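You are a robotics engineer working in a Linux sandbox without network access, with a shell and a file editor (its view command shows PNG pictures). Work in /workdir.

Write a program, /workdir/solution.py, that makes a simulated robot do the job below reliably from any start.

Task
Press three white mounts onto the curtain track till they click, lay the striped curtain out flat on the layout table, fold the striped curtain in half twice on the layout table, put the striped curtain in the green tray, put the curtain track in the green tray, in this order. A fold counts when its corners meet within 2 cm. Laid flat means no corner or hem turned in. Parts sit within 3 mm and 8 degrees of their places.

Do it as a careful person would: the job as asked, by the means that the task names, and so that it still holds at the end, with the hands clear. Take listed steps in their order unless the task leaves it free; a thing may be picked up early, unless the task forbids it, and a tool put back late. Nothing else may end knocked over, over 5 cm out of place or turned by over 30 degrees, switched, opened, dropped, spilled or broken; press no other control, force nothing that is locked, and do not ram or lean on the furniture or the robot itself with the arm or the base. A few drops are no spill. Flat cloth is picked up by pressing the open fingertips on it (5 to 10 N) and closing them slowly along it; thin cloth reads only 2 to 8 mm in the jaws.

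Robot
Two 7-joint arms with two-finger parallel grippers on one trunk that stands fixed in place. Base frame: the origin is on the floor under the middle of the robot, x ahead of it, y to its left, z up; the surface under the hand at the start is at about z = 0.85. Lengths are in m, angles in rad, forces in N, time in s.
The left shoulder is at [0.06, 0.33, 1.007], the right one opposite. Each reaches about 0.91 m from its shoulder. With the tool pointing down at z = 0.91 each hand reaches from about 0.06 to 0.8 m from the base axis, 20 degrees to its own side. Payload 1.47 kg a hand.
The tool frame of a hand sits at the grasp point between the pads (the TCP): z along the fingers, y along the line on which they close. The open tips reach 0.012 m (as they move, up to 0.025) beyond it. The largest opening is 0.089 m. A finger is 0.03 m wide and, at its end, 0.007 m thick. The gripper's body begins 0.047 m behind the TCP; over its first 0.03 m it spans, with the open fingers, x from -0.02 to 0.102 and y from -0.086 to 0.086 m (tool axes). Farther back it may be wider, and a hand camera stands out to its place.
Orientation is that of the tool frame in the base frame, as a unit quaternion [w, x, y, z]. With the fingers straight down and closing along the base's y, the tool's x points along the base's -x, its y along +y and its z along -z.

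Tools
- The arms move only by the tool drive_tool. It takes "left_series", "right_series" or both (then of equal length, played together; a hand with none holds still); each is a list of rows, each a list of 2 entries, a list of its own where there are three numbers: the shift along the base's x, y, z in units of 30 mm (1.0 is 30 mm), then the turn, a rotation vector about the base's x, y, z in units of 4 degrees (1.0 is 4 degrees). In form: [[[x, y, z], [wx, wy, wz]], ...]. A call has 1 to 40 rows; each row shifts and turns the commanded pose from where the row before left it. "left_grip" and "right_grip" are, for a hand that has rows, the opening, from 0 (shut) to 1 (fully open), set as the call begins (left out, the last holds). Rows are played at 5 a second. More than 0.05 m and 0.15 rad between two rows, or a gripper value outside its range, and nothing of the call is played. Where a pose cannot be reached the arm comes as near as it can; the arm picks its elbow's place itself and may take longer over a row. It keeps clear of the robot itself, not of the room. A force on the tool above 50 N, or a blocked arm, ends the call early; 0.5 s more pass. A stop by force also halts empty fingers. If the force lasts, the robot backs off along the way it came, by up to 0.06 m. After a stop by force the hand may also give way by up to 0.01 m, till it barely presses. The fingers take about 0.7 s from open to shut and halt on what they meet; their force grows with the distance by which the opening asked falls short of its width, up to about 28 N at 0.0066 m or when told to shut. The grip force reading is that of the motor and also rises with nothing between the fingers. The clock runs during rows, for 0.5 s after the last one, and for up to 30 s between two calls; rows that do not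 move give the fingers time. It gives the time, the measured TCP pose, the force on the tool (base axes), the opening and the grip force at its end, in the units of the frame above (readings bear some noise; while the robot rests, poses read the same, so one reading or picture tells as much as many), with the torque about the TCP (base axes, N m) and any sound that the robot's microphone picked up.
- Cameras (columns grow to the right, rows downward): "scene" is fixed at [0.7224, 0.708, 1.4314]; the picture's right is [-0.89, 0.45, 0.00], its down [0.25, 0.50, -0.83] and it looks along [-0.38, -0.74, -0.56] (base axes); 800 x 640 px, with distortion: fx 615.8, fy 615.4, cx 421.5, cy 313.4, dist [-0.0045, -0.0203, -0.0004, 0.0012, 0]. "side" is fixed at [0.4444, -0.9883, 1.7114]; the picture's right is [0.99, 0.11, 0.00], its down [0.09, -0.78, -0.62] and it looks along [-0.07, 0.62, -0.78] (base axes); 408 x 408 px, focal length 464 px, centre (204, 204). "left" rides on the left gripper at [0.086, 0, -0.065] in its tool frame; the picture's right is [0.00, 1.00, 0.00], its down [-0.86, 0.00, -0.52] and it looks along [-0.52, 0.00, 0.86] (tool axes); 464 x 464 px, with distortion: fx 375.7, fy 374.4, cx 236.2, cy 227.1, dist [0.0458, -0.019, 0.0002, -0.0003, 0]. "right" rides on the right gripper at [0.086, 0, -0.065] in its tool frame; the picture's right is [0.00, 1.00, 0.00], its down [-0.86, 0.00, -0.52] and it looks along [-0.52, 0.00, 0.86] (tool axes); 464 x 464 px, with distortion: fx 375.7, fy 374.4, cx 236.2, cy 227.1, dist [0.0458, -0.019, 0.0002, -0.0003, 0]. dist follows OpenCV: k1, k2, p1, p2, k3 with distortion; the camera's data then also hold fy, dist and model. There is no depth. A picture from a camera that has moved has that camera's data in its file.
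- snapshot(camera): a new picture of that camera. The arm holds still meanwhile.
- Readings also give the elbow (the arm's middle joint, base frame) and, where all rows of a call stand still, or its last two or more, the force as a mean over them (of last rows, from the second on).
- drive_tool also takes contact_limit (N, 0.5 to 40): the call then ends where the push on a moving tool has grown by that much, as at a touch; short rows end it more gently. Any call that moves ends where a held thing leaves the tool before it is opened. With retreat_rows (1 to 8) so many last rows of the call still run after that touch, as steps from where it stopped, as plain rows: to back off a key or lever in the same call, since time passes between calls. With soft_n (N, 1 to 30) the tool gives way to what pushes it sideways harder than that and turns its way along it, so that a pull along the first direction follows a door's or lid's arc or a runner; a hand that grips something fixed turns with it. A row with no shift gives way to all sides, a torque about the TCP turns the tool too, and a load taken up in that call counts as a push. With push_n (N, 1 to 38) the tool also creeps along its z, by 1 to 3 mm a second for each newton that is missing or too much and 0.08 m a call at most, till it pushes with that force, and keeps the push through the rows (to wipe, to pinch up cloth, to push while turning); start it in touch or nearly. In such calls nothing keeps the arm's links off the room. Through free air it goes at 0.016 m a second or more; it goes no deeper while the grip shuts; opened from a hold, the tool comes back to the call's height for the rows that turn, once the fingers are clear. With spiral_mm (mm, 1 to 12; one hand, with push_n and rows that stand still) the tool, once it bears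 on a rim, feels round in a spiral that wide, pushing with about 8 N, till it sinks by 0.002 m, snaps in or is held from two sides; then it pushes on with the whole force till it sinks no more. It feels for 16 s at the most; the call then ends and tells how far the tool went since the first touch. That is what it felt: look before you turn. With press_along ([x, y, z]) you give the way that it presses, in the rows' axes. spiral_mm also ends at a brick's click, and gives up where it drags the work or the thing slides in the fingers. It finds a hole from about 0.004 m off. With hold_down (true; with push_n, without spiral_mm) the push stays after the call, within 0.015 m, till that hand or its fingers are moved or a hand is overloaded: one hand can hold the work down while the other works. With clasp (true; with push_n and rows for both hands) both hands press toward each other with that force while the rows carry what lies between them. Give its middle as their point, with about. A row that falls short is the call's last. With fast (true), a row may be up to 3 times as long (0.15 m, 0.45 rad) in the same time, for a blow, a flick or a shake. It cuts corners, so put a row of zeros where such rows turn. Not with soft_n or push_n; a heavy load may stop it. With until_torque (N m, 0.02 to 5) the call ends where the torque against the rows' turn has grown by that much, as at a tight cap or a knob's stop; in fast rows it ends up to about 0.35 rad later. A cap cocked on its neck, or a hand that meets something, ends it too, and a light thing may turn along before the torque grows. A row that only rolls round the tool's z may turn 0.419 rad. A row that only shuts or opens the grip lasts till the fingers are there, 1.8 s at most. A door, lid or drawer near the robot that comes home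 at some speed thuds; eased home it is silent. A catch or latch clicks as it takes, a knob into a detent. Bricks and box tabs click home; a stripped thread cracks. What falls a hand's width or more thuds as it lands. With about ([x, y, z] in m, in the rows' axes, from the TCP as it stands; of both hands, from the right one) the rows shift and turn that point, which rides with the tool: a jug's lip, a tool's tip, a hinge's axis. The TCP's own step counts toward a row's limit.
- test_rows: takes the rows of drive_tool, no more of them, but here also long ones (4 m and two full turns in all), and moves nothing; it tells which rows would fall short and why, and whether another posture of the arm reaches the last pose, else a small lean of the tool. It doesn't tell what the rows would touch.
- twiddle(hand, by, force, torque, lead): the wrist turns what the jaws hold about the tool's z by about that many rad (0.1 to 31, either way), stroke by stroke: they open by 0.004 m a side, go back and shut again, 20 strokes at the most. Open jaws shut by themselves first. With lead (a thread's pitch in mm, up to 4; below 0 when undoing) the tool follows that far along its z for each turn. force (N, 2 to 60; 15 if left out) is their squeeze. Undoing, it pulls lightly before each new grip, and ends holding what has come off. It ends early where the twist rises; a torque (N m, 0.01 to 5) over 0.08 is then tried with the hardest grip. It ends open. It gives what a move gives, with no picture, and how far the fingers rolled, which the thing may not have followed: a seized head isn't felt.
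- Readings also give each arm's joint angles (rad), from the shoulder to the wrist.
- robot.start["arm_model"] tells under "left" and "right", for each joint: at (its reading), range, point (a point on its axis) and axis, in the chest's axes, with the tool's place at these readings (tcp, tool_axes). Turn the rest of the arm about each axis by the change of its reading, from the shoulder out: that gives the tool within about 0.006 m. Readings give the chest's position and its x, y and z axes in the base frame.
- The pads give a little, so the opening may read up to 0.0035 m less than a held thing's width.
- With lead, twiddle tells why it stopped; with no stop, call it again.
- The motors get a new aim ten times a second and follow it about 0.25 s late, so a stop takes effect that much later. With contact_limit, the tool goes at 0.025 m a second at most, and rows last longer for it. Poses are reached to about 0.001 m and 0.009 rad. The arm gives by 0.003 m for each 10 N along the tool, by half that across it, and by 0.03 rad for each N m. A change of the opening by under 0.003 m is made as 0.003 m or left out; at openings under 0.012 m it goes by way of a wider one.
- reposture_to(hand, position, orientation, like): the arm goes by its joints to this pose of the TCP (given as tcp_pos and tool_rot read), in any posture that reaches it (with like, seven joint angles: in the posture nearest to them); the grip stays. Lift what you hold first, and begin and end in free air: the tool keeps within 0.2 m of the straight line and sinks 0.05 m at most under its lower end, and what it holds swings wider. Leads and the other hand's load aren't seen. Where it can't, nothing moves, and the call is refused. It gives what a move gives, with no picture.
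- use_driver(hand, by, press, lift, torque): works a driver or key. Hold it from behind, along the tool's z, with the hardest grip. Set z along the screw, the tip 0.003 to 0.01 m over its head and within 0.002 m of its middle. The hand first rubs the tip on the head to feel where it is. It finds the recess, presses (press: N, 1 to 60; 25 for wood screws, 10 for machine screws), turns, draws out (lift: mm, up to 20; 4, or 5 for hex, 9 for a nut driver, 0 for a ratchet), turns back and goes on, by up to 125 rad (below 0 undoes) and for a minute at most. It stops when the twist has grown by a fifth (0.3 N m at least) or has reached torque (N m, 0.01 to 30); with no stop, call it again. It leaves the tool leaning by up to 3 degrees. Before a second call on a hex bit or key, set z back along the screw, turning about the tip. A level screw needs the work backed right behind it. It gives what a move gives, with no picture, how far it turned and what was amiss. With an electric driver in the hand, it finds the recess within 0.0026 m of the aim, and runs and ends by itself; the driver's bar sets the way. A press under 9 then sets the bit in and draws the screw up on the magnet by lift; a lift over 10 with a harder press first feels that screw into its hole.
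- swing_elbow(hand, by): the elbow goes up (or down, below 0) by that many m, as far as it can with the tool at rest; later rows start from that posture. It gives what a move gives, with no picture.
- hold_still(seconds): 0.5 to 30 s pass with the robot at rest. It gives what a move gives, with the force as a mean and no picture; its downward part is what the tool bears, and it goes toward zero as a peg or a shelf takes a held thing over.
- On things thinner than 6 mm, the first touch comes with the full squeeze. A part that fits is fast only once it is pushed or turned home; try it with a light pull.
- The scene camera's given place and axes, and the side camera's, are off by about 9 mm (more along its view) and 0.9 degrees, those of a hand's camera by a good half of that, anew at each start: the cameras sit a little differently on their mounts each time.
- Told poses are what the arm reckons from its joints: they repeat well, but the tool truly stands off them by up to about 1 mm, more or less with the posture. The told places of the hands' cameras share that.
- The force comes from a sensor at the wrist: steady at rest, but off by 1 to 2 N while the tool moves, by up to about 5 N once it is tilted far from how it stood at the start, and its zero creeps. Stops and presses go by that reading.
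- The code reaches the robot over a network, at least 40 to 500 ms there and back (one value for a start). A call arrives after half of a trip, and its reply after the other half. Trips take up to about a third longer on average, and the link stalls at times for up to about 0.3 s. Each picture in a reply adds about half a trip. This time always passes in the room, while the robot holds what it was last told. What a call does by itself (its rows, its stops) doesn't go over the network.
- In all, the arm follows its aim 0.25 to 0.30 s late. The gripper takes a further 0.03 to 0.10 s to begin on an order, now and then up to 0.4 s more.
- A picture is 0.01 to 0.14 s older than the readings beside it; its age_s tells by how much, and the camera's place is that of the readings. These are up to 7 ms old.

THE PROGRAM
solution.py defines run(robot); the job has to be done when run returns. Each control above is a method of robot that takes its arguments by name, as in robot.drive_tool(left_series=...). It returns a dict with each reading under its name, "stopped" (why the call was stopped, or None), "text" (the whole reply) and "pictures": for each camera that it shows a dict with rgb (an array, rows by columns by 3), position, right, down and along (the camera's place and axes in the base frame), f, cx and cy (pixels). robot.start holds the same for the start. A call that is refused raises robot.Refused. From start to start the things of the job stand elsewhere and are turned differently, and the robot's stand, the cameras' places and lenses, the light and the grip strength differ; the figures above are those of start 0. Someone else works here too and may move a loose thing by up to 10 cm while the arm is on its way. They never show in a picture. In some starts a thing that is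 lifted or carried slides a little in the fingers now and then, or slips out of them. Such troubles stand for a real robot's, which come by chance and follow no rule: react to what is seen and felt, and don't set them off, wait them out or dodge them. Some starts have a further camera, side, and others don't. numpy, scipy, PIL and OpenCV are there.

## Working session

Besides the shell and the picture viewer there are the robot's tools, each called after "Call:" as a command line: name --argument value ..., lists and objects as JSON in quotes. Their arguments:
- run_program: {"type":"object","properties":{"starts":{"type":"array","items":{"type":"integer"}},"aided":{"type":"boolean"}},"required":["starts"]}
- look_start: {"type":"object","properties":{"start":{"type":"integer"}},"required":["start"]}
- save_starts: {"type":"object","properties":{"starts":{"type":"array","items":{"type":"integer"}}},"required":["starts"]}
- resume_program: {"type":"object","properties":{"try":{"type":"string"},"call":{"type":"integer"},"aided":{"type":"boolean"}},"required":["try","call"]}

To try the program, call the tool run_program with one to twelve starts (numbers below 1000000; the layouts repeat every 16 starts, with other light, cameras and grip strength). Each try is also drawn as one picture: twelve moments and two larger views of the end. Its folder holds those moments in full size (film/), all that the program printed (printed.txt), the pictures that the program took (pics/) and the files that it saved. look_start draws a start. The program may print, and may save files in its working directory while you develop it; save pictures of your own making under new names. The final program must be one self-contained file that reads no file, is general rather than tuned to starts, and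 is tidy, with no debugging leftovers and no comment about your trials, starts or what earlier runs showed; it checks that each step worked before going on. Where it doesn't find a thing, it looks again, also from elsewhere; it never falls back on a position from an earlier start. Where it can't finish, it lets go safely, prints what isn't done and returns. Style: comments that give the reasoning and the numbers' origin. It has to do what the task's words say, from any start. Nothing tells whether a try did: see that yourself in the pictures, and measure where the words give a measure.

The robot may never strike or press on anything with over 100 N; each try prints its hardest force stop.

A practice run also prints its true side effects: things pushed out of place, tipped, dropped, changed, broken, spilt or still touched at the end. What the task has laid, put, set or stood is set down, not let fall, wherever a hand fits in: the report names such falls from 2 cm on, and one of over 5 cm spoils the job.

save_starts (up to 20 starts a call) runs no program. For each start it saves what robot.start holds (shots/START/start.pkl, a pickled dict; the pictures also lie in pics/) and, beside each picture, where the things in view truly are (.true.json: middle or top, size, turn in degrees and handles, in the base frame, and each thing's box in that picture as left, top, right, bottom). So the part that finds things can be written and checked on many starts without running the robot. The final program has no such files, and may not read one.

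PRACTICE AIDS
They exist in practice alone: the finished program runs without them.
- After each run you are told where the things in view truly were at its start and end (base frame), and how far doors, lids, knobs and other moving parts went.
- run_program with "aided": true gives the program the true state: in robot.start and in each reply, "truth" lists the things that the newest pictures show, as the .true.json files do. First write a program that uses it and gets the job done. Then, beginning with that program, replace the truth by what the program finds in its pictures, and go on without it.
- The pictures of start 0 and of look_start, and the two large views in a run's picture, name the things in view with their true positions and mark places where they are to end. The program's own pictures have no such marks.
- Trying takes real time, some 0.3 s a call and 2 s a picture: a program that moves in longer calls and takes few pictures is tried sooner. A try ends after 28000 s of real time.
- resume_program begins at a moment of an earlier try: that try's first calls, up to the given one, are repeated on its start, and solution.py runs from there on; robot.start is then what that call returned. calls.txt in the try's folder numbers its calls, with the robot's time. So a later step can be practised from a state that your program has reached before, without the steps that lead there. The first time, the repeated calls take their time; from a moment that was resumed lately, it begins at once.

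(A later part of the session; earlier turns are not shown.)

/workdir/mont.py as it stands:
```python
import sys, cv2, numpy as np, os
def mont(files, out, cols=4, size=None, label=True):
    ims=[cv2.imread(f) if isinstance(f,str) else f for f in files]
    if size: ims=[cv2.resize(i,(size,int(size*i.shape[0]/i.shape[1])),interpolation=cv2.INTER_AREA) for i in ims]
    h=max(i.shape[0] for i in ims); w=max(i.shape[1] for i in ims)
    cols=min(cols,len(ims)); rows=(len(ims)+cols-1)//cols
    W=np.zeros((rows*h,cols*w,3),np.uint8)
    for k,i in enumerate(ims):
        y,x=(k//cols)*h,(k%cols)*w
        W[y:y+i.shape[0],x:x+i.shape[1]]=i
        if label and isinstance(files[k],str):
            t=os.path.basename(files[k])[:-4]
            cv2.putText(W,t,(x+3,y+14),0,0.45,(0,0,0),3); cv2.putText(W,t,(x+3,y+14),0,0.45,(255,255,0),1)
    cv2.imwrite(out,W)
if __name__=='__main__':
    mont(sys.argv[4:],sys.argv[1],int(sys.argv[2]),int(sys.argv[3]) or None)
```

```bash
cd /workdir && cat prog/30_parts.py prog/40_cloth.py
```

```text
# ---------------------------------------------------------------------------------- finding parts

def ring(centre, radius, count=16):
    angles = np.arange(count) * 2 * PI / count
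    return centre + radius * np.stack([np.cos(angles), np.sin(angles)], -1)


def dark_dots(plan, least):
    """Centres of the small dark spots on a grey or white ground, the darkest first."""
    dots = plan.blurred(plan.light, 0.005) - plan.blurred(plan.light, 0.0015)
    dots[plan.blurred(plan.grey, 0.005) < 0.65] = 0
    tops = np.argwhere((dots > least) & (dots == cv2.dilate(dots, np.ones((7, 7))))
                       & (plan.distance(~plan.seen) > 0.004))
    found = []
    for row, col in sorted(tops, key=lambda top: -dots[tuple(top)]):
        if row > 0 and col > 0:
            found.append(plan.place(peak(dots[row - 1:row + 2, col - 1:col + 2])[0]
                                    + (row - 1, col - 1)))
    return found


def find_mounts(pictures, near, span, floor=TABLE):
    """Mounts that stand upright on `floor`: an evenly white disc with a dark dot in its middle.

    The dashes on the curtains' tape are oblong and paler (0.5 under their ground at most, the
    dots 0.6 and more), and the paint spots on the table have no dot. A quarter of the disc may
    be hidden, as under the edge of the curtain.
    """
    plan = Plan(pictures, floor + MOUNT_HEIGHT, 0.001, near, span)
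    found = []
    for dot in dark_dots(plan, 0.1):
        face = np.median(plan.sample(plan.light, ring(dot, 0.006)))
        depth = face - plan.sample(plan.light, dot)
        rim = ring(dot, 0.01)
        even = (plan.sample(plan.grey, rim) > 0.6) & (abs(plan.sample(plan.light, rim) - face) < 0.15)
        oblong = np.ptp(plan.sample(plan.light, ring(dot, 0.003))) > 0.35 * depth
        if depth > 0.5 and not oblong and even.mean() > 0.65:
            found.append(dot)
    return found


@dataclass
class Track:
    centre: np.ndarray
    angle: float

    def along(self, distance):
        return self.centre + np.multiply.outer(distance, unit(self.angle))

    def stud(self, number):
        """Studs are numbered -1, 0 and 1."""
        return self.along(number * STUD_PITCH)

    def outline(self):
        return self.along(np.linspace(-0.5, 0.5, 27) * TRACK_LENGTH)


def find_track(pictures, near, span):
    """The track: a grey bar with bare wood along both sides, which the curtains' tape lacks."""
    plan = Plan(pictures, TRACK_TOP, 0.003, near, span)
    offsets = (np.stack(np.indices((105, 105)), -1) - 52) * plan.cell
    best = (0, None)
    for angle in np.arange(0, PI, PI / 60):
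        inside = abs(offsets @ unit(angle)) < 0.47 * TRACK_LENGTH
        across = offsets @ normal(unit(angle))
        mean = lambda image, kernel: cv2.filter2D(image.astype(np.float32), -1, kernel / kernel.sum(),
                                                  borderType=cv2.BORDER_CONSTANT)
        sides = [mean(plan.wood, inside & (abs(across - v) < 0.003)) for v in (-0.02, 0.02)]
        index, score = peak(mean(plan.grey, inside & (abs(across) < 0.005))
                            + 0.4 * np.minimum(*sides))
        if score > best[0]:
            best = score, Track(plan.place(index), angle)
    return refine_track(pictures, best[1], 0.05) if best[0] > 0.8 else None


def refine_track(pictures, guess, slack):
    """Fit the track's long edges and the inner edges of its black end caps, starting from a
    guess that may be `slack` off lengthwise. None if it is not there; one end in view is enough."""
    track = fit_track_edges(pictures, guess, 0.45 * TRACK_LENGTH)
    if track is None:
        return None
    plan = Plan(pictures, TRACK_TOP, 0.0005, track.centre, (0.18 + slack, 0.005), track.angle)
    seen = plan.seen.all(1)
    light = np.where(seen, plan.light.mean(1), np.nan)
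    spots = plan.middle[0] + np.arange(-slack, slack, plan.cell) / plan.cell
    read = lambda u: np.interp(spots + u / plan.cell, np.arange(len(light)), light)
    cap = TRACK_LENGTH / 2 - 0.006          # the caps are 6 mm long
    step = sum(np.nan_to_num(read(end * (cap - 0.002)) - read(end * (cap + 0.002)))
               * np.nan_to_num(read(end * (cap + 0.003)) < -0.35) for end in (-1, 1))
    index, contrast = peak(step)
    return Track(track.along(index[0] * plan.cell - slack), track.angle) if contrast > 0.3 else None


def fit_track_edges(pictures, guess, half_length):
    """Shift and turn a stretch of track across its length so that its top face fits."""
    plan = Plan(pictures, TRACK_TOP, 0.0005, guess.centre, (half_length, 0.03), guess.angle)
    grey, light = plan.blurred(plan.grey, 0.0005), plan.blurred(plan.light, 0.0005)
    cells = lambda v: int(round(v / plan.cell))
    read = lambda image, v: np.roll(image, -cells(v), 1)
    edge, fit = TRACK_WIDTH / 2, 0
    for side in (-1, 1):
        inner, outer = side * (edge - 0.001), side * (edge + 0.001)
        # The side face that shows in slanted views may be grey too, but it is darker.
        fit = fit + (read(grey, inner) - read(grey, outer) + 0.5 * read(grey, side * 0.005)
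                     + 0.5 * np.minimum(abs(read(light, inner) - read(light, outer)), 0.6)) \
            * read(plan.distance(~plan.seen) > 0.002, outer)
    rows = np.flatnonzero(plan.seen[:, plan.middle[1]])[::4]
    if len(rows) < 20:
        return None
    u = (rows - rows.mean()) * plan.cell
    shifts, slopes = np.arange(-0.012, 0.012, plan.cell), np.arange(-0.1, 0.1, 0.002)
    cols = plan.middle[1] + (shifts[:, None, None] + slopes[:, None] * u) / plan.cell
    scores = fit[rows, np.clip(cols.round().astype(int), 0, fit.shape[1] - 1)].mean(-1)
    (shift, slope), score = peak(scores)
    if score < 1.2:
        return None
    slope = slopes[0] + slope * 0.002
    shift = shifts[0] + shift * plan.cell + slope * (plan.middle[0] - rows.mean()) * plan.cell
    return Track(guess.centre + shift * normal(unit(guess.angle)), guess.angle + slope)


def find_stud(picture, track, number):
    """A bare stud, from close by and from across the track. The track's edges give its place
    one way; the other way it is the only thing on the plain metal with two edges its width apart."""
    stretch = fit_track_edges([picture], Track(track.stud(number), track.angle), 0.03)
    if stretch is None:
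        return None
    plan = Plan([picture], TRACK_TOP, 0.00025, stretch.centre, (0.025, 0.02), stretch.angle)
    slope = np.minimum(abs(np.gradient(plan.blurred(plan.light, 0.0003), axis=0)) / plan.cell, 250)
    # Seen at a slant, the stud leans away from the camera; follow both flanks up its height.
    lean = (stretch.centre - picture.position[:2]) / (picture.position[2] - TRACK_TOP - STUD_HEIGHT)
    flank = normal(lean / norm(lean)) * STUD_WIDTH / 2
    offsets = np.arange(-0.008, 0.008, plan.cell)
    axis = stretch.along(offsets)[:, None] + np.linspace(0, STUD_HEIGHT, 12)[:, None] * lean
    flanks = [plan.sample(slope, axis + side * flank).mean(1) for side in (-1, 1)]
    outside = [plan.sample(slope, axis + side * 1.6 * flank).mean(1) for side in (-1, 1)]
    index, score = peak(np.sqrt(flanks[0] * flanks[1]) - np.mean(outside, 0))
    return stretch.along(offsets[0] + index[0] * plan.cell) if score > 20 else None


def find_held_mount(picture, below_tcp):
    """The dot of the mount in the jaws, if its top is still that far under the TCP."""
    plan = Plan([picture], picture.tool.p[2] - below_tcp, 0.0005, picture.tool.p, 0.02)
    dots = plan.blurred(plan.light, 0.004) - plan.blurred(plan.light, 0.0012)
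    dots[plan.distance(~plan.seen) < 0.006] = 0
    index, contrast = peak(dots)
    return plan.place(index) if contrast > 0.15 else None


def green(plan):
    return plan.opened((plan.red < -0.45) & (plan.yellow > -0.1), 0.01)


def find_tray(pictures, near):
    """Middle of the green tray and the direction of its long side, if it is wholly in view."""
    plan = Plan(pictures, TRAY_RIM, 0.002, near, 0.36)
    cells = np.argwhere(largest(green(plan)))
    if len(cells) < 100:
        return None
    corners = plan.place(cv2.boxPoints(cv2.minAreaRect(cells.astype(np.float32))))
    long, short = sorted(np.diff(corners[:3], axis=0), key=norm, reverse=True)
    if abs(np.array([norm(long), norm(short)]) - TRAY_SIZE).max() > 0.025:
        return None
    return corners.mean(0), heading(long * np.sign(long[0]))


# ---------------------------------------------------------------------------------- seeing the curtain

def orange(plan):
    """Body and hem of the striped curtain; the red swatch is much less yellow."""
    return plan.opened((plan.red > 0.17) & (plan.yellow > -0.05), 0.003)


def line_through(points):
    middle = points.mean(0)
    direction = np.linalg.svd(points - middle, full_matrices=False)[2][0]
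    return middle, direction * np.sign(direction @ (points[-1] - points[0]) + 1e-12)


def crossing(a, b):
    """Where two lines (point, direction) meet."""
    return a[0] + a[1] * ((b[0] - a[0]) @ normal(b[1])) / (a[1] @ normal(b[1]) + 1e-12)


@dataclass
class Corner:
    """A real corner of the curtain, with the directions in which its two edges leave it."""
    xy: np.ndarray
    edges: list
    tape: int = None        # which of the two edges carries the tape


class Cloth:
    """The striped curtain from above: orange with cream stripes, a white tape along one edge
    and a dark hem along the other three. An edge that shows neither is a fold."""

    def __init__(self, pictures, near, table):
        self.plan = plan = Plan(pictures, TABLE + 0.002, 0.001, near, (0.42, 0.5))
        # Closing by 20 mm bridges the cream stripes, by 45 mm the tape as well.
        core = largest(plan.closed(orange(plan), 0.02))
        self.found = core.sum() * plan.cell ** 2 > 0.004
        if not self.found:
            return
        close_by = plan.distance(core) < 0.035
        coloured = orange(plan) & close_by
        white = (plan.pale > 0.5) & (plan.grey > 0) & (plan.light > -0.6) & close_by \
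            & (plan.closed(coloured, 0.045) | ~table.marked(plan.xy))
        self.tape = plan.opened(plan.closed(white, 0.003), 0.014)   # too wide for a stripe
        # The hem's hue, (G - B) / (R - B), is 0.09 under the body's and its light 0.35 under.
        red, blue = np.exp(plan.red + 0.17), np.exp(-plan.yellow - 0.27)
        hue = (1 - blue) / np.maximum(red - blue, 1e-3)
        hue, light = (image - np.percentile(image[coloured], 55) for image in (hue, plan.light))
        self.hem = plan.opened(coloured & (hue < -0.01) & (hue / 0.09 + light / 0.35 < -1), 0.005)
        # A 3 mm strip of the body shows outside the tape, whose corners the opening has rounded.
        fringe = (plan.distance(self.tape) < 0.006) & (white | (plan.red > 0.08))
        body = largest(plan.closed(core | coloured | self.tape | fringe, 0.016))
        border = max(cv2.findContours(body.astype(np.uint8), cv2.RETR_EXTERNAL,
                                      cv2.CHAIN_APPROX_NONE)[0], key=len)
        self.body = cv2.fillPoly(np.zeros(body.shape, np.uint8), [border], 1) > 0
        self.tape &= self.body
        self.hem &= self.body
        self.centre = plan.xy[self.body].mean(0)
        self.whole = plan.distance(~plan.seen)[self.body].min() > 0.003
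        # The outline in steps of 1 mm, running anticlockwise.
        points = plan.place(border[:, 0, ::-1])
        if cv2.contourArea(points.astype(np.float32), oriented=True) < 0:
            points = points[::-1]
        run = np.cumsum(norm(points - np.roll(points, 1, 0)))
        self.outline = np.stack([np.interp(np.arange(0, run[-1], 0.001), run, c) for c in points.T], -1)

    def stretch(self, start, first, last):
        """Outline points from `first` to `last` mm on from the point numbered `start`."""
        return self.outline[(start + np.linspace(first, last, abs(last - first) + 1).astype(int))
                            % len(self.outline)]

    def share(self, mask, points):
        return self.plan.sample(mask, points).mean()

    def corners(self):
        """The curtain's real corners on the outline: about square, with hem or tape on both edges."""
        ahead, behind = (np.roll(self.outline, n, 0) - self.outline for n in (-30, 30))
        angle = np.arctan2(ahead[:, 0] * behind[:, 1] - ahead[:, 1] * behind[:, 0],
                           (ahead * behind).sum(1)) % (2 * PI)
        sharpest = np.min([np.roll(angle, n) for n in range(-20, 21)], 0)
        found = []
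        for i in np.flatnonzero((angle == sharpest) & (angle < 2.1) & (angle > 1.0)):
            lines = [line_through(self.stretch(i, 5 * way, 36 * way)) for way in (1, -1)]
            xy, edges = crossing(*lines), [line[1] for line in lines]
            if norm(xy - self.outline[i]) > 0.012 or abs(edges[0] @ edges[1]) > 0.45:
                continue
            # Look at the middle of the hem (14 mm wide or more) and of the tape (3 to 25 mm in).
            inside = lambda way, first, last, depth: self.stretch(i, first * way, last * way) \
                + depth * way * normal(edges[way < 0])
            hem = [self.share(self.hem, inside(way, 28, 48, 0.007)) > 0.6 for way in (1, -1)]
            tape = [self.share(self.tape, inside(way, 10, 48, 0.013)) > 0.7 for way in (1, -1)]
            if all(hem) and self.share(self.hem, xy + 0.01 * sum(edges)) > 0.5:
                found.append(Corner(xy, edges))
            found += [Corner(xy, edges, k) for k in (0, 1) if tape[k] and hem[1 - k]]
        return found

    def tape_ends(self):
        """Points on the visible tape 15 mm from its two ends, the right one first."""
        points = self.plan.xy[self.tape]
        if len(points) < 200:
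            return None
        middle, direction = line_through(points)
        along = (points - middle) @ direction * np.sign(direction[1] + 1e-9)
        ends = [points[abs(along - limit) < 0.03] for limit in (along.min(), along.max())]
        return [end[norm(end - np.median(end, axis=0)).argmin()] for end in ends]

    def quadrangle(self):
        """The corners, anticlockwise, of four straight sides fitted to the outline, and the
        outline's largest distance from those sides."""
        box = cv2.boxPoints(cv2.minAreaRect(self.outline.astype(np.float32))).astype(float)
        box = box[np.argsort([heading(c - box.mean(0)) for c in box])]
        for _ in range(2):
            sides = [(a, (b - a) / norm(b - a)) for a, b in zip(box, np.roll(box, -1, 0))]
            off = np.array([abs((self.outline - a) @ normal(d)) for a, d in sides])
            own = [self.outline[off.argmin(0) == k] for k in range(4)]
            if min(map(len, own)) < 20:
                return box, np.inf
            lines = [line_through(points) for points in own]
            box = np.array([crossing(lines[k - 1], lines[k]) for k in range(4)])
        return box, off.min(0).max()

    def edging(self, a, b):
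        """How much of the worst 5 cm of the side from a to b (anticlockwise) shows hem or tape."""
        along = np.arange(0.01, norm(b - a) - 0.01, 0.002)[:, None] * (b - a) / norm(b - a) + a
        inward = normal(b - a) / norm(b - a)
        shows = np.max([self.plan.sample(self.hem | self.tape, along + depth * inward)
                        for depth in (0.007, 0.013)], 0)
        return np.convolve(shows, np.ones(25) / 25, 'valid').min() if len(shows) > 25 else 0

    def flaw(self):
        """How far, in m, the curtain is from a flat rectangle of its size; infinite if an edge
        or corner is turned in."""
        box, ragged = self.quadrangle()
        following = np.roll(box, -1, 0)
        if not self.whole or ragged > 0.03 or len(self.corners()) < 4 \
                or min(self.edging(a, b) for a, b in zip(box, following)) < 0.7:
            return np.inf
        sides = norm(following - box)
        size = np.roll([CLOTH_LONG, CLOTH_SHORT] * 2, int(sides[1] > sides[0]))
        skew = abs(norm(box[0] - box[2]) - norm(box[1] - box[3])) / 2
        return max(abs(sides - size).max(), skew, ragged)


def find_corner(picture, guess, table):
    """Where a corner lies that is partly hidden; the guess itself if its edges do not show."""
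    plan = Plan([picture], TABLE + 0.003, 0.001, guess.xy, 0.11)
    cloth = orange(plan) | (plan.seen & (plan.pale > 0.5) & ~table.marked(plan.xy))
    offsets = (np.stack(np.indices((141, 141)), -1) - 70) * plan.cell @ np.array(guess.edges).T
    depth, along = offsets.min(-1), offsets.max(-1)
    # The tip itself may curl, so go by both edges from 15 to 50 mm away from it.
    kernel = np.sign(depth) * (abs(depth) < 0.007) * (along > 0.015) * (along < 0.05)
    scores = cv2.filter2D(cloth.astype(np.float32) - plan.wood, -1, kernel / abs(kernel).sum())
    index, score = peak(scores * (norm(plan.xy - guess.xy) < 0.055))
    return plan.place(index) if score > 0.4 else guess.xy


class Table:
    """What lies on the table that is no part of the job, from a view of all of it."""

    def __init__(self, pictures):
        self.plan = plan = Plan(pictures, TABLE, 0.002, (0.5, 0), (0.42, 0.8))
        curtain = plan.distance(largest(plan.closed(orange(plan), 0.02)))
        other = plan.seen & ~plan.wood & (curtain > 0.035)
        # The paint spots are flat and at most 5 cm across, so they are in nobody's way.
        things = plan.opened(other & (plan.grey < 0.1), 0.012) | plan.opened(other, 0.06)
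        self.marks = plan.distance(plan.seen & (plan.pale > 0.4) & (curtain > 0.035)) < 0.004
        self.clearance = plan.distance(things)
        self.to_curtain = curtain
        wood = plan.xy[plan.opened(plan.wood, 0.02) & (abs(plan.xy[..., 1]) < 0.3)]
        self.edge = np.percentile(wood[:, 0], 0.5)      # x of the table's near edge

    def marked(self, xy):
        return self.plan.sample(self.marks, xy) > 0.5

    def room(self, xy):
        """The least distance of these points from other things and from the table's edge."""
        return min(self.plan.sample(self.clearance, xy).min(), np.min(xy[..., 0]) - self.edge)
```

```bash
cd /workdir && cat prog/60_track.py prog/80_run.py dev/wrap.py dev/build.sh dev/var4.py dev/var7.py
```

```text
# ---------------------------------------------------------------------------------- track and mounts

MOUNT_GRIP = TABLE + 0.029      # TCP height: the fingertips end 5 mm above the mount's foot
TRACK_GRIP = TABLE + 0.0285     # here they end 4 mm above the table
LIFT = 0.042                    # clears mounts and the tray's rim, yet a slip does no harm
JAWS = 0.042                    # opening on the way down to a part: 8 mm of play a side or more
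PITCHES = (0, 0.2, -0.2, 0.35, -0.35, 0.5, -0.5)    # tilting the fingers outward adds reach


def fingers(pose, opening=JAWS):
    """Points on the outline of the two fingertips."""
    ahead = unit(pose.yaw)
    return np.array([pose.p[:2] + side * (opening / 2 + out) * normal(ahead) + along * ahead
                     for side in (-1, 1) for out in (0, 0.008) for along in (-0.015, 0, 0.015)])


def pitched(point, yaw, pitch, depth):
    """The pose, tilted about the closing line, that has `point` that deep beyond the TCP."""
    return Pose(point, yaw, pitch * unit(yaw)).drawn_back(depth)


def grid(xs, ys):
    return [np.array([x, y]) for x in xs for y in ys]


class Scene:
    """Track, mounts and free room, as one survey shows them."""

    def __init__(self, pictures, mistaken=()):
        self.table = Table(pictures)
        self.track = find_track(pictures, (0.55, 0.0), (0.38, 0.65))
        self.loose, self.bare = [], []
        for picture in pictures:
            for xy in find_mounts([picture], picture.position, 0.34):
                if all(norm(xy - other) > 0.015 for other in self.loose + list(mistaken)):
                    self.loose.append(xy)
        for number in (-1, 0, 1) if self.track else ():
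            stud = self.track.stud(number)
            self.loose = [xy for xy in self.loose if norm(xy - stud) > 0.015]
            if not any(norm(xy - stud) < 0.008 for picture in pictures
                       for xy in find_mounts([picture], stud, 0.04, TRACK_TOP)):
                self.bare.append(number)

    def room(self, points, mount=None, track=True):
        """The least distance of the points from anything but that mount (and the track)."""
        gaps = [self.table.room(points), self.table.plan.sample(self.table.to_curtain, points).min()]
        gaps += [norm(points - xy).min() - MOUNT_HEAD / 2 for xy in self.loose if xy is not mount]
        if track:
            gaps.append(norm(points[:, None] - self.track.outline()).min() - MOUNT_HEAD / 2)
        return min(gaps)

    def way(self, start, end):
        """A point by way of which something carried low gets round the curtain."""
        def cost(via):
            line = np.concatenate([np.linspace(start, via, 20), np.linspace(via, end, 20)])
            gap = self.table.plan.sample(self.table.to_curtain, line)
            return norm(via - start) + norm(end - via) + np.maximum(0.06 - gap, 0).sum()
        return min([(start + end) / 2] + grid(np.arange(0.4, 0.65, 0.04), np.arange(-0.2, 0.4, 0.04)),
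                   key=cost)


class TrackWork:
    """Everything that is done with the track and its mounts."""

    def __init__(self, arms):
        self.arms = arms
        self.mistaken = []      # spots that looked like a mount only from afar
        self.misses = 0

    def survey(self):
        """A scene with the track and all three mounts in it, or as many as can be found."""
        scenes = []
        for attempt in range(4):
            scene = Scene(self.arms.survey(attempt), self.mistaken)
            if scene.track:
                scenes.append(scene)
                if len(scene.loose) >= len(scene.bare):
                    return scene
        if not scenes:
            raise GiveUp('the track is nowhere to be seen')
        return max(scenes, key=lambda scene: len(scene.loose) - len(scene.bare))

    def fit_mounts(self):
        for _ in range(16):
            scene = self.survey()
            if not scene.bare and self.arms.clicks >= 3:
                return scene
            if not self.workable(scene.track):
                self.move_track(scene, self.work_place(scene))
            elif not scene.bare:
                self.press_all(scene.track)
            elif scene.loose:
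                self.fit_one(scene)
            else:
                raise GiveUp('a mount is nowhere to be seen')
        raise GiveUp('not all mounts have clicked')

    @staticmethod
    def workable(track, spare=0.008):
        """Whether either hand gets above every stud with its fingers upright."""
        return all(reach_room(hand, Pose(at_height(track.stud(number), 0.93), 0)) > spare
                   for hand in HANDS for number in (-1, 1))

    def work_place(self, scene):
        places = [Track(xy, angle) for xy in grid(np.arange(0.38, 0.6, 0.02), np.arange(-0.12, 0.1, 0.03))
                  for angle in np.arange(0, PI, PI / 12)]
        return max((place for place in places if self.workable(place, 0.02)),
                   key=lambda place: min(scene.room(place.outline(), track=False), 0.06)
                   - 0.01 * norm(place.centre - scene.track.centre))

    # -- carrying

    def put_down(self, hand, pose):
        """Lower what the hand holds till it stands, let go and lift the hand clear."""
        self.arms.move({hand: pose.up(0.008)})
        self.arms.move({hand: pose.up(-0.008)}, contact_limit=4)
        self.let_go(hand)

    def let_go(self, hand):
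        self.arms.stay([hand], JAWS)
        self.arms.move({hand: self.arms.pose(hand).drawn_back(0.05)})

    def take(self, hand, pose, width):
        """Go down round a part and shut the jaws; True if they hold something of that width."""
        arms = self.arms
        arms.settle({hand: pose.drawn_back(0.035)}, 0.001)
        if not arms.move({hand: pose}, JAWS, contact_limit=6):
            arms.stay([hand], 0)
            if arms.holds(hand, width - 0.002, width + 0.001):
                return True
        self.let_go(hand)
        return False

    def carry(self, hand, path, width):
        """False if the part has slipped out on the way."""
        self.arms.move({hand: path}, step=0.03)
        return self.arms.holds(hand, width - 0.003, width + 0.002)

    def track_grasps(self, scene, place, floor):
        """All ways (cost, hand, offset, yaw, pitch, pose at the end) to move the track there."""
        for hand in HANDS:
            for yaw in (scene.track.angle, scene.track.angle + PI):
                # Between two studs, and as near the middle as may be, so that it hangs level.
                for offset in (-0.075, -0.038, 0.038, 0.075):
                    for pitch in PITCHES:
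                        grasp = legal(hand, self.track_grasp(scene.track.centre, offset, yaw, pitch))
                        cramped = max(0.01 - scene.room(fingers(grasp), track=False), 0)
                        for turned in (place.angle, place.angle + PI):
                            end = self.track_grasp(place.centre, offset, turned, pitch)
                            end = legal(hand, end.up(floor - TABLE))
                            if feasible(hand, grasp.up(LIFT), end.up(LIFT)):
                                cost = 10 * abs(offset) + abs(pitch) + 100 * cramped \
                                    + 0.1 * abs(end.yaw - grasp.yaw)
                                yield cost, hand, offset, yaw, pitch, end

    @staticmethod
    def track_grasp(centre, offset, yaw, pitch):
        # A tilted fingertip dips by half its width times the tilt.
        tip = at_height(centre + offset * unit(yaw), TRACK_GRIP - TIP + 0.015 * abs(pitch))
        return pitched(tip, yaw, pitch, TIP)

    def move_track(self, scene, place, floor=TABLE):
        """Try once to move the track to a place; the next look tells whether that worked."""
        arms = self.arms
        ways = sorted(self.track_grasps(scene, place, floor), key=lambda way: way[0])
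        if not ways:
            raise GiveUp('the track is out of reach')
        _, hand, offset, yaw, pitch, end = ways[0]
        arms.travel({hand: self.track_grasp(scene.track.centre, offset, yaw, pitch).drawn_back(0.08)},
                    JAWS)
        track = refine_track([arms.look(hand)], Track(scene.track.centre, yaw), 0.02)
        if track is None:
            return
        grasp = legal(hand, self.track_grasp(track.centre, offset, track.angle, pitch))
        if self.take(hand, grasp, TRACK_WIDTH) \
                and self.carry(hand, [grasp.up(LIFT), end.z(grasp.p[2] + LIFT)], TRACK_WIDTH):
            self.put_down(hand, end)

    def park_track(self):
        """Get the finished track out of the curtain's way, beyond the tray; returns the table."""
        for _ in range(6):
            scene = self.fit_mounts()
            if scene.track.outline()[:, 1].max() < -0.23:
                return scene.table
            places = [Track(xy, angle) for xy in grid(np.arange(0.5, 0.75, 0.01), (-0.41,))
                      for angle in (PI / 2 - 0.2, PI / 2, PI / 2 + 0.2)]
            self.move_track(scene, max(places, key=lambda place: -0.01 * place.centre[0]
                                       + min(scene.room(place.outline(), track=False), 0.06)))
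        raise GiveUp('the track could not be moved out of the way')

    # -- mounts

    def mount_grasps(self, scene):
        """All ways (cost, hand, mount, pose) to take a loose mount."""
        for mount in scene.loose:
            for yaw in np.arange(0, 2 * PI, PI / 12):
                for pitch in PITCHES:
                    pose = pitched(at_height(mount, MOUNT_GRIP - 0.011), yaw, pitch, 0.011)
                    cramped = max(0.012 - scene.room(fingers(pose), mount), 0)
                    for hand in HANDS:
                        if feasible(hand, pose.up(LIFT)):
                            cost = 2 * abs(pitch) + 100 * cramped - 0.1 * yaw_room(hand, pose) \
                                + norm(mount - SHOULDER[hand][:2])
                            yield cost, hand, mount, legal(hand, pose)

    def fit_one(self, scene):
        """Try once to fit a mount, or first to bring it where it can be taken upright."""
        arms = self.arms
        ways = sorted(self.mount_grasps(scene), key=lambda way: way[0])
        if not ways:
            raise GiveUp('a mount is out of reach')
        _, hand, mount, grasp = ways[min(3 * self.misses, len(ways) - 1)]
        arms.travel({hand: grasp.drawn_back(0.055)}, JAWS)
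        seen = [xy for xy in find_mounts([arms.look(hand)], mount, 0.04) if norm(xy - mount) < 0.012]
        if not seen:
            self.mistaken = self.mistaken[-1:] + [mount]
            return
        grasp = grasp.at(grasp.p + at_height(seen[0] - mount, 0))
        if not self.take(hand, grasp, MOUNT_HEAD):
            self.misses += 1
            return
        self.misses = 0
        grasp = arms.pose(hand)
        if norm(grasp.lean) > 0.1 or not self.seat(scene, hand, grasp):
            if arms.holds(hand, MOUNT_HEAD - 0.004, MOUNT_HEAD + 0.004):
                self.stand_mount(scene, hand, mount, grasp)

    def stand_mount(self, scene, hand, mount, grasp):
        """Set the held mount on a free spot where it is easy to take."""
        here = self.arms.pose(hand)
        spot = max(grid(np.arange(0.4, 0.64, 0.02), np.arange(-0.1, 0.3, 0.02) * SIDE[hand]),
                   key=lambda xy: min(scene.room(xy[None], mount), 0.06) - 0.02 * norm(xy - here.p[:2])
                   + min(reach_room(hand, Pose(at_height(xy, 0.93), 0)), 0.04))
        end = here.at(at_height(spot, grasp.p[2]))
        if self.carry(hand, [here.z(grasp.p[2] + LIFT), end.up(LIFT)], MOUNT_HEAD):
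            self.put_down(hand, end)

    def seat(self, scene, hand, grasp):
        """Put the held mount on a bare stud and press it; False if the stud was not found."""
        arms, track = self.arms, scene.track
        below_tcp = grasp.p[2] - TABLE - MOUNT_HEIGHT
        held = find_held_mount(arms.look(hand), below_tcp)
        # Hover across the track and 25 mm past the stud, so that the camera sees it.
        hovers = [(number, legal(hand, Pose(at_height(track.stud(number) + 0.025 * unit(yaw),
                                                      grasp.p[2] + LIFT), yaw)))
                  for number in scene.bare for yaw in (track.angle - PI / 2, track.angle + PI / 2)]
        number, hover = max(hovers, key=lambda way: min(yaw_room(hand, way[1]), 0.8)
                            + min(reach_room(hand, way[1]), 0.02) * 30
                            - 0.05 * abs(way[1].yaw - grasp.yaw))
        via = grasp.toward(hover, 0.5).at(at_height(scene.way(grasp.p[:2], hover.p[:2]), hover.p[2]))
        if held is None or not self.carry(hand, [grasp.up(LIFT), via, hover], MOUNT_HEAD):
            return False
        arms.settle({hand: hover}, 0.002)
        picture = arms.look(hand)
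        stud, dot, hover = find_stud(picture, track, number), find_held_mount(picture, below_tcp), \
            picture.tool
        if stud is None or dot is None:
            return False
        in_jaws = lambda xy, pose: at_height(xy - pose.p[:2], 0) @ pose.axes()
        if norm(in_jaws(dot, hover) - in_jaws(held, grasp)) > 0.0015:
            return False        # it has slid, and one picture cannot tell which way
        home = Pose(at_height(hover.p[:2] + stud - dot, grasp.p[2] + TRACK_TOP - TABLE), hover.yaw)
        arms.move({hand: home.z(hover.p[2])})
        arms.settle({hand: home.up(STUD_HEIGHT + 0.003)}, 0.0004)
        self.press(hand, home)
        self.let_go(hand)
        return True

    def press(self, hand, home):
        arms, clicks = self.arms, self.arms.clicks
        arms.move({hand: home.up(0.001)}, contact_limit=4)
        if arms.pose(hand).p[2] > home.p[2] + 0.005:
            arms.stay([hand], push_n=25, spiral_mm=4)
        for force in (25, 35):
            if arms.clicks == clicks:
                arms.stay([hand], rest=5, push_n=force)

    def press_all(self, track):
        """Press the mounts that sit on the studs with shut fingertips till all have clicked."""
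        arms = self.arms
        for number in (-1, 0, 1):
            if arms.clicks < 3:
                hand = 'left' if track.stud(number)[1] > 0 else 'right'
                top = Pose(at_height(track.stud(number), TRACK_TOP + MOUNT_HEIGHT + TIP), PI)
                arms.travel({hand: top.up(0.015)}, 0)
                arms.move({hand: legal(hand, top)}, contact_limit=4)
                arms.stay([hand], rest=5, push_n=30)
        arms.clicks = max(arms.clicks, 3)       # what takes 30 N without a sound is home already

    def into_tray(self, place):
        """Lay the track at its place in the tray."""
        for _ in range(6):
            scene = Scene(look_at_tray(self.arms))
            if scene.track is None:
                scene = self.survey()
            if norm(scene.track.centre - place.centre) < 0.03:
                return
            self.move_track(scene, place, TRAY_FLOOR)
        raise GiveUp('the track is not in the tray')


def look_at_tray(arms):
    arms.travel({'right': overhead((0.46, -0.48), 1.3)})
    return [arms.look('right')]


# ---------------------------------------------------------------------------------- the job

def run(robot):
    arms = Arms(robot)
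    try:
        arms.calibrate()
        track = TrackWork(arms)
        curtain = CurtainWork(arms, track.park_track())
        place = curtain.into_tray(curtain.fold_twice(curtain.lay_flat()))
        track.into_tray(place)
        print('Done.')
    except GiveUp as trouble:
        print(f'Not done: {trouble}.')
    arms.travel({})


# ======================= DEV WRAPPER (not part of the final program)
import os, time, traceback, builtins, functools
_LOG = open('log.txt', 'w')
START = int(os.getcwd().split('start')[-1]) if 'start' in os.getcwd() else 0
def log(*a):
    _LOG.write(' '.join(str(x) for x in a) + '\n'); _LOG.flush()
np.set_printoptions(precision=4, suppress=True, legacy='1.25')
class _Proxy:
    def __init__(s, r): s.r = r; s.start = r.start; s.Refused = r.Refused; s.n = 0; s.clock = r.start.get('clock', 0); s.truth = r.start.get('truth')
    def __getattr__(s, name):
        def f(**kw):
            t = time.time(); r = getattr(s.r, name)(**kw); s.n += 1
            opts = {k: (round(v, 2) if isinstance(v, float) else v) for k, v in kw.items() if not k.endswith('series') and k not in ('position', 'orientation', 'like')}
            rows = [f'{k[0]}{len(v)}' for k, v in kw.items() if k.endswith('series')]
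            extra = [l[:150] for l in r['text'].split('\n') if not l.startswith(('left', 'right', 'chest', 'clock', 'taken', 'stopped'))]
            line = f'[{s.n} {name[:5]} {" ".join(rows)} {opts} t={r.get("clock", s.clock):.0f} real {time.time() - t:.0f}] {(r["stopped"] or "")[:90]} {" ".join(extra)}'
            s.clock = r.get('clock', s.clock)
            if 'left_tcp_pos' in r:
                for h in HANDS:
                    if r[h + '_tcp_pos'][2] < 0.96 or r[h + '_grip_force'] > 5 or r['stopped']:
                        line += f' | {h[0]} {r[h + "_tcp_pos"]} F{r[h + "_contact_force"]} w{r[h + "_grip_width"]} gf{r[h + "_grip_force"]}'
            log(line)
            if 'left_elbow' in r and name != 'snapshot': log('   J', *[f"{h[0]} {np.round(r[h + '_joint angles'], 1).tolist()} e{np.round(r[h + '_elbow'], 2).tolist()}" for h in HANDS])
            if r.get('truth'):
                s.truth = r['truth']
                for t in r['truth']:
                    if t['name'] == 'striped curtain': log('   T curtain', t['own_corners'], 'top', t['top_z'], 'open', t['lies_open'])
                log('   T', *[f"{t['name'][-5:]} {t['centre']} y{t.get('yaw')} t{t.get('tilt')};" for t in r['truth'] if t['name'] in ('track mount', 'curtain track')])
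            return r
        return f
def _trace(cls, *names):
    for name in names:
        def deco(fn, name=name):
            @functools.wraps(fn)
            def g(*a, **k):
                log('>', name, *[x for x in a[1:] if isinstance(x, (str, int, float, Pose, Track, dict))]); r = fn(*a, **k)
                if isinstance(r, (bool, Track, np.ndarray, tuple)) or cls is None: log('<', name, r)
                if isinstance(r, Scene): log('< scene', r.track, 'loose', r.loose, 'bare', r.bare, 'edge', r.table.edge)
                if isinstance(r, Cloth):
                    q = r.quadrangle(); log('< cloth', 'flaw %.3f' % r.flaw(), 'rag %.3f' % q[1], 'box', q[0].round(3).tolist(), 'corners', [(c.xy.round(3).tolist(), c.tape) for c in r.corners()])
                return r
            return g
        if cls is None: globals()[name] = deco(globals()[name])
        elif hasattr(cls, name): setattr(cls, name, deco(getattr(cls, name)))
def resumed(robot, name):
    import pickle
    errors, d = pickle.load(open(f'/workdir/runs/{name}/state.pkl', 'rb'))
    table = Table.__new__(Table); table.__dict__.update(d); table.plan = Plan.__new__(Plan); table.plan.__dict__.update(d['plan'])
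    arms = Arms(robot); arms.errors = errors; arms.clicks = 3
    if 'left_tcp_pos' not in arms.readings: arms.call('hold_still', seconds=0.5)
    return arms, table
def counter():
    n = int(open('/workdir/dev/counter').read()); open('/workdir/dev/counter', 'w').write(str(n + 1)); return n
def see(arms, text=''):
    arms.call('snapshot', camera='scene')
    for t in arms.readings.get('truth') or []:
        if t['name'] == 'striped curtain': 
            c = np.array(t['own_corners']); print(text, (c * 1000).round().astype(int).tolist(), t['top_z'], t['lies_open'], 'gaps', [int(1000 * norm(c[i] - c[j])) for i in range(4) for j in range(i) if norm(c[i] - c[j]) < 0.1]); return c
#VARIANTS
_trace(TrackWork, 'survey', 'move_track', 'take', 'fit_one', 'stand_mount', 'seat', 'press', 'press_all', 'into_tray', 'right_mount')
_trace(CurtainWork, 'look', 'pinch', 'drag', 'lay', 'first_fold', 'second_fold', 'into_tray', 'lay_flat')
_trace(None, 'find_stud', 'find_held_mount', 'find_tray', 'find_corner')
_run = run
def run(robot):
    global PROXY
    PROXY = _Proxy(robot)
    try: _run(PROXY)
    except Exception: log(traceback.format_exc()); print(traceback.format_exc()[-300:])
    log('END cpu', time.process_time())
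#!/bin/bash
# usage: build.sh [variant file]
cd /workdir
python3 - "$1" <<'PY'
import sys, glob
s = ''.join(open(f).read() for f in sorted(glob.glob('prog/*.py')))
w = open('dev/wrap.py').read().replace('#VARIANTS', open(sys.argv[1]).read() if sys.argv[1] else '')
open('solution.py', 'w').write(s + w)
compile(s + w, 'solution.py', 'exec')
PY
python3 -m pyflakes solution.py 2>/dev/null | head
def run(robot):
    arms, table = resumed(robot, '007_start10'); W = CurtainWork(arms, table); W.near = np.array([0.5, 0])
    look = W.look
    def l(): c = look(); see(arms, 'look'); return c
    W.look = l
    cloth = W.fold_twice(W.look())
    W.into_tray(cloth); look_at_tray(arms); see(arms, 'tray')
def run(robot):
    arms, table = resumed(robot, '007_start10'); W = CurtainWork(arms, table)
    see(arms, 'hang'); arms.call('snapshot', camera='side')
    e = W.held_edge(-1); hold = Hold(0, 0, {}, {'left': 0, 'right': round((arms.pose('right').yaw - PI / 2) / PI)}, {})
    foot = Edge(np.array([0.47, 0, 0]), PI / 2, 0.16, -1); drop = CLOTH_SHORT
    for a, h in ((0, drop - 0.025), (0.05, drop - 0.04), (0.35 * drop, 0.66 * drop)):
        arms.move(hold.through(foot.moved(a, h, 0)), step=0.03); see(arms, 'lay'); arms.call('snapshot', camera='side')
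```

```bash
cd /workdir && cat dev/ls.py dev/pm.py dev/off.py; ls; ls runs | tail -30; df -h /workdir | tail -1
```

```text
# compact log: ls.py run [from_call to_call] ; flags: -a all calls, -c curtain truth only
import sys, re
args = [a for a in sys.argv[1:] if not a.startswith('-')]; fl = ''.join(a for a in sys.argv[1:] if a.startswith('-'))
lo, hi = (int(args[1]), int(args[2])) if len(args) > 2 else (0, 9999)
n = 0; last = {}
def short(l):
    l = re.sub(r'array\(|np\.float64\(|Pose\(p=|Track\(centre=|\)|lean=|angle=|\'', '', l)
    l = re.sub(r'(\d\.\d{4})\d+', r'\1', l); l = re.sub(r'\[-?0\.,? +-?0\.\]', '', l)
    l = re.sub(r'stopped in row \d+ \((\w)\w+ hand: ', r'STOP \1 ', l); l = l.replace('the force on the tool changed by as much as was asked; the c', 'touch').replace('the force on the tool changed by as much as was asked; the', 'touch')
    l = re.sub(r' real \d+', '', l); l = re.sub(r'(left|right)_grip', 'g', l); l = re.sub(r' +', ' ', l).replace(' 0.', ' .').replace('[0.', '[.').replace('-0.', '-.').replace('w0.', 'w.').replace(', ', ' ')
    return l
for l in open(f'/workdir/runs/{args[0]}/log.txt'):
    l = l.rstrip()
    m = re.match(r'\[(\d+) ', l)
    if m: n = int(m.group(1))
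    if l.startswith('   J') and 'j' not in fl: continue
    if l.startswith('   T'):
        key = 'c' if 'T curtain' in l else 'm'
        v = [float(x) for x in re.findall(r'-?\d+\.\d+', re.sub(r'y-?[\d.]+', '', l))] + [int(t) / 5000 for t in re.findall(r' t(\d+);', l)]
        if key in last and len(last[key]) == len(v) and max([abs(a - b) for a, b in zip(v, last[key])] + [0]) < 0.0025: continue
        if 'a' not in fl and not pending: continue
        last[key] = v
        if lo <= n <= hi and not ('c' in fl and key == 'm') and not ('m' in fl and key == 'c'): print('  ', short(re.sub(r' y-?[\d.]+ t0;', ';', l).replace('mount ', '')))
        continue
    if m:
        pending = 'snaps' in l or 'stopped' in l or 'heard' in l
        if 'a' not in fl and not ('heard' in l or ('stopped' in l and 'changed by as much' not in l)): continue
        l = re.sub(r'\| [lr] \[[^\]]*, 1\.\d+\] F\[[^\]]*\] w[\d.]+ gf[0-4]\.\d', '', l)
    if l.startswith(('> survey', '> find', '> look', '< take True', '< pinch True', 'PRESSVAR', '< seat True')): continue
    if lo <= n <= hi: print(f'{n}' if not m else '', short(l)[:330])
# pm.py run first [last] [cols]: montage of a run's pictures
import cv2, glob, sys
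sys.path.insert(0,'/workdir')
from mont import mont
from tools import tag
fs=sorted(glob.glob(f'/workdir/runs/{sys.argv[1]}*/pics/*.png'))
if len(sys.argv) < 3: print([(i, f.split('/')[-1][:5]) for i, f in enumerate(fs)]); sys.exit()
ims=[]
for i in sys.argv[2].split(','):
    f=fs[int(i)]; im=cv2.imread(f); im=cv2.resize(im[90:345,200:540],(360,270)) if 'scene' in f else cv2.resize(im[:348],(360,270))
    ims.append(tag(im,f.split('/')[-1][:5]))
mont(ims,'/workdir/view/m.png',4)
# offline helpers: load saved pictures as Picture objects
import sys, glob, os, json, re, pickle, time, ast
sys.path.insert(0, '/workdir')
for _f in sorted(glob.glob('/workdir/prog/*.py')): exec(compile(open(_f).read(), _f, 'exec'))
from tools import load, tag, highs
from mont import mont
def tool_of(d):
    r, dn, al = (np.array(d[k], float) for k in ('right', 'down', 'along'))
    x = -0.857 * dn - 0.515 * al; z = -0.515 * dn + 0.857 * al
    p = d['position'] - 0.086 * x + 0.065 * z
    n = math.hypot(z[0], z[1]); lean = z[:2] / max(n, 1e-9) * math.atan2(n, -z[2])
    F = Pose(p, 0, lean).axes().T @ np.array([x, r, z]).T
    return Pose(p, -math.atan2(F[1, 0], F[0, 0]), lean)
def hand_of(f): return 'right' if 'right' in os.path.basename(f) else 'left'
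def handpics(run): return [f for f in sorted(glob.glob(f'/workdir/runs/{run}/pics/*.png')) if re.search('left|right', os.path.basename(f))]
_cal = {}
def cal(run):
    p = f'/workdir/runs/{run}/cal.pkl'
    if not os.path.exists(p):
        shots = [(hand_of(f), Picture(load(f), tool_of(load(f)), OPEN)) for f in (handpics(run)[:8] if run < '007' else handpics(run)[2:10])]
        pickle.dump(camera_errors(shots), open(p, 'wb'))
    return pickle.load(open(p, 'rb'))
def pic(f, opening=OPEN):
    run = f.split('/')[-3]; d = load(f); P = Picture(d, tool_of(d), opening, cal(run)[hand_of(f)]); P.rgb = d['rgb']; P.name = run[2:].replace('_start', '.') + ' ' + os.path.basename(f)[:5]
    return P
def plan_rgb(plan, pics, z):
    out = np.zeros(plan.seen.shape + (3,), np.uint8); best = np.full(plan.seen.shape, np.inf)
    for p in pics:
        uv = p.pixel(at_height(plan.xy, z)).astype(np.float32); off = norm(plan.xy - p.position[:2])
        use = (cv2.remap(p.clear(), uv[..., 0], uv[..., 1], cv2.INTER_NEAREST) > 0) & (off < best); best[use] = off[use]
        out[use] = cv2.remap(p.rgb[..., ::-1].copy(), uv[..., 0], uv[..., 1], cv2.INTER_CUBIC)[use]
    return out
def px(plan, xy): return tuple(int(v) for v in np.round(plan.index(xy)[::-1]))
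def flip(im): return np.ascontiguousarray(im[::-1, ::-1])
def truth(n):
    T = {}
    for f in glob.glob(f'/workdir/shots/{n % 16}/pics/*.true.json'):
        d = json.load(open(f)); d = d if isinstance(d, list) else d.get('things', d)
        for t in d: T[(t['name'], str(t.get('centre', t.get('top'))))] = t
    return list(T.values())

def events(run):
    """snapshots of a dev run: dicts with n, file, opening, truth, before (trace lines before), after"""
    files = [f for f in handpics(run) if not os.path.basename(f).startswith('000')]; out = []; w = {'l': OPEN, 'r': OPEN}; stage = []; cur = None
    for l in open(f'/workdir/runs/{run}/log.txt'):
        m = re.match(r'\[(\d+) (\w+)', l)
        if m:
            cur = None
            for h in ('left', 'right'):
                g = re.search(h + r"_grip': ([\d.]+)", l)
                if g: w[h[0]] = float(g.group(1)) * OPEN
            for h, v in re.findall(r'\| ([lr]) \[[^\]]*\] F\[[^\]]*\] w([\d.]+)', l): w[h] = float(v)
            if m.group(2) == 'snaps' and 'scene' not in l:
                f = files[len(out)]; cur = dict(n=int(m.group(1)), file=f, opening=w[hand_of(f)[0]], after=[], stage=stage[-1] if stage else '', run=run, mounts=[], track=None, curtain=None); out.append(cur)
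        elif l.startswith('   J'): pass
        elif l.startswith('   T curtain'):
            if cur: cur['curtain'] = np.array(ast.literal_eval(l[l.index('[['):l.index(']]') + 2]))
        elif l.startswith('   T'):
            for name, c, y, t in re.findall(r'(track|mount) (\[[^\]]*\]) y(\S+) t(\d+)', l) if cur else []:
                v = (np.array(ast.literal_eval(c)), math.radians(float(y)), int(t))
                if name == 'track': cur['track'] = v
                else: cur['mounts'].append(v)
        else:
            if l.startswith('>') and not l.startswith('> find'): stage.append(l.split()[1])
            if cur: cur['after'].append(l.strip())
    return out
def epic(e):
    p = pic(e['file'], e['opening']); p.name = e['run'][1:].replace('_start', '.') + ' %d' % e['n']; return p
def runs(*prefixes): return [os.path.basename(r) for p in prefixes for r in sorted(glob.glob(f'/workdir/runs/{p}_start*'), key=lambda r: int(r.split('start')[-1]))]
def nums(l): return np.array([float(x) for x in re.findall(r'-?\d+\.\d*(?:e-?\d+)?', l)])
dev
mont.py
pics
prog
runs
shots
solution.py
src
start0
summ.py
tools.py
view
008_start11
009_start0
009_start1
009_start2
010_start10
011_start10
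012_start10
013_start10
014_start10
015_start10
016_start10
017_start10
018_start10
019_start10
020_start10
021_start10
022_start10
023_start10
024_start10
025_start10
026_start10
027_start10
028_start10
029_start10
030_start10
031_start10
032_start10
033_start10
034_start10
035_start10
/dev/vda        252G  2.5G   79G   4% /
```

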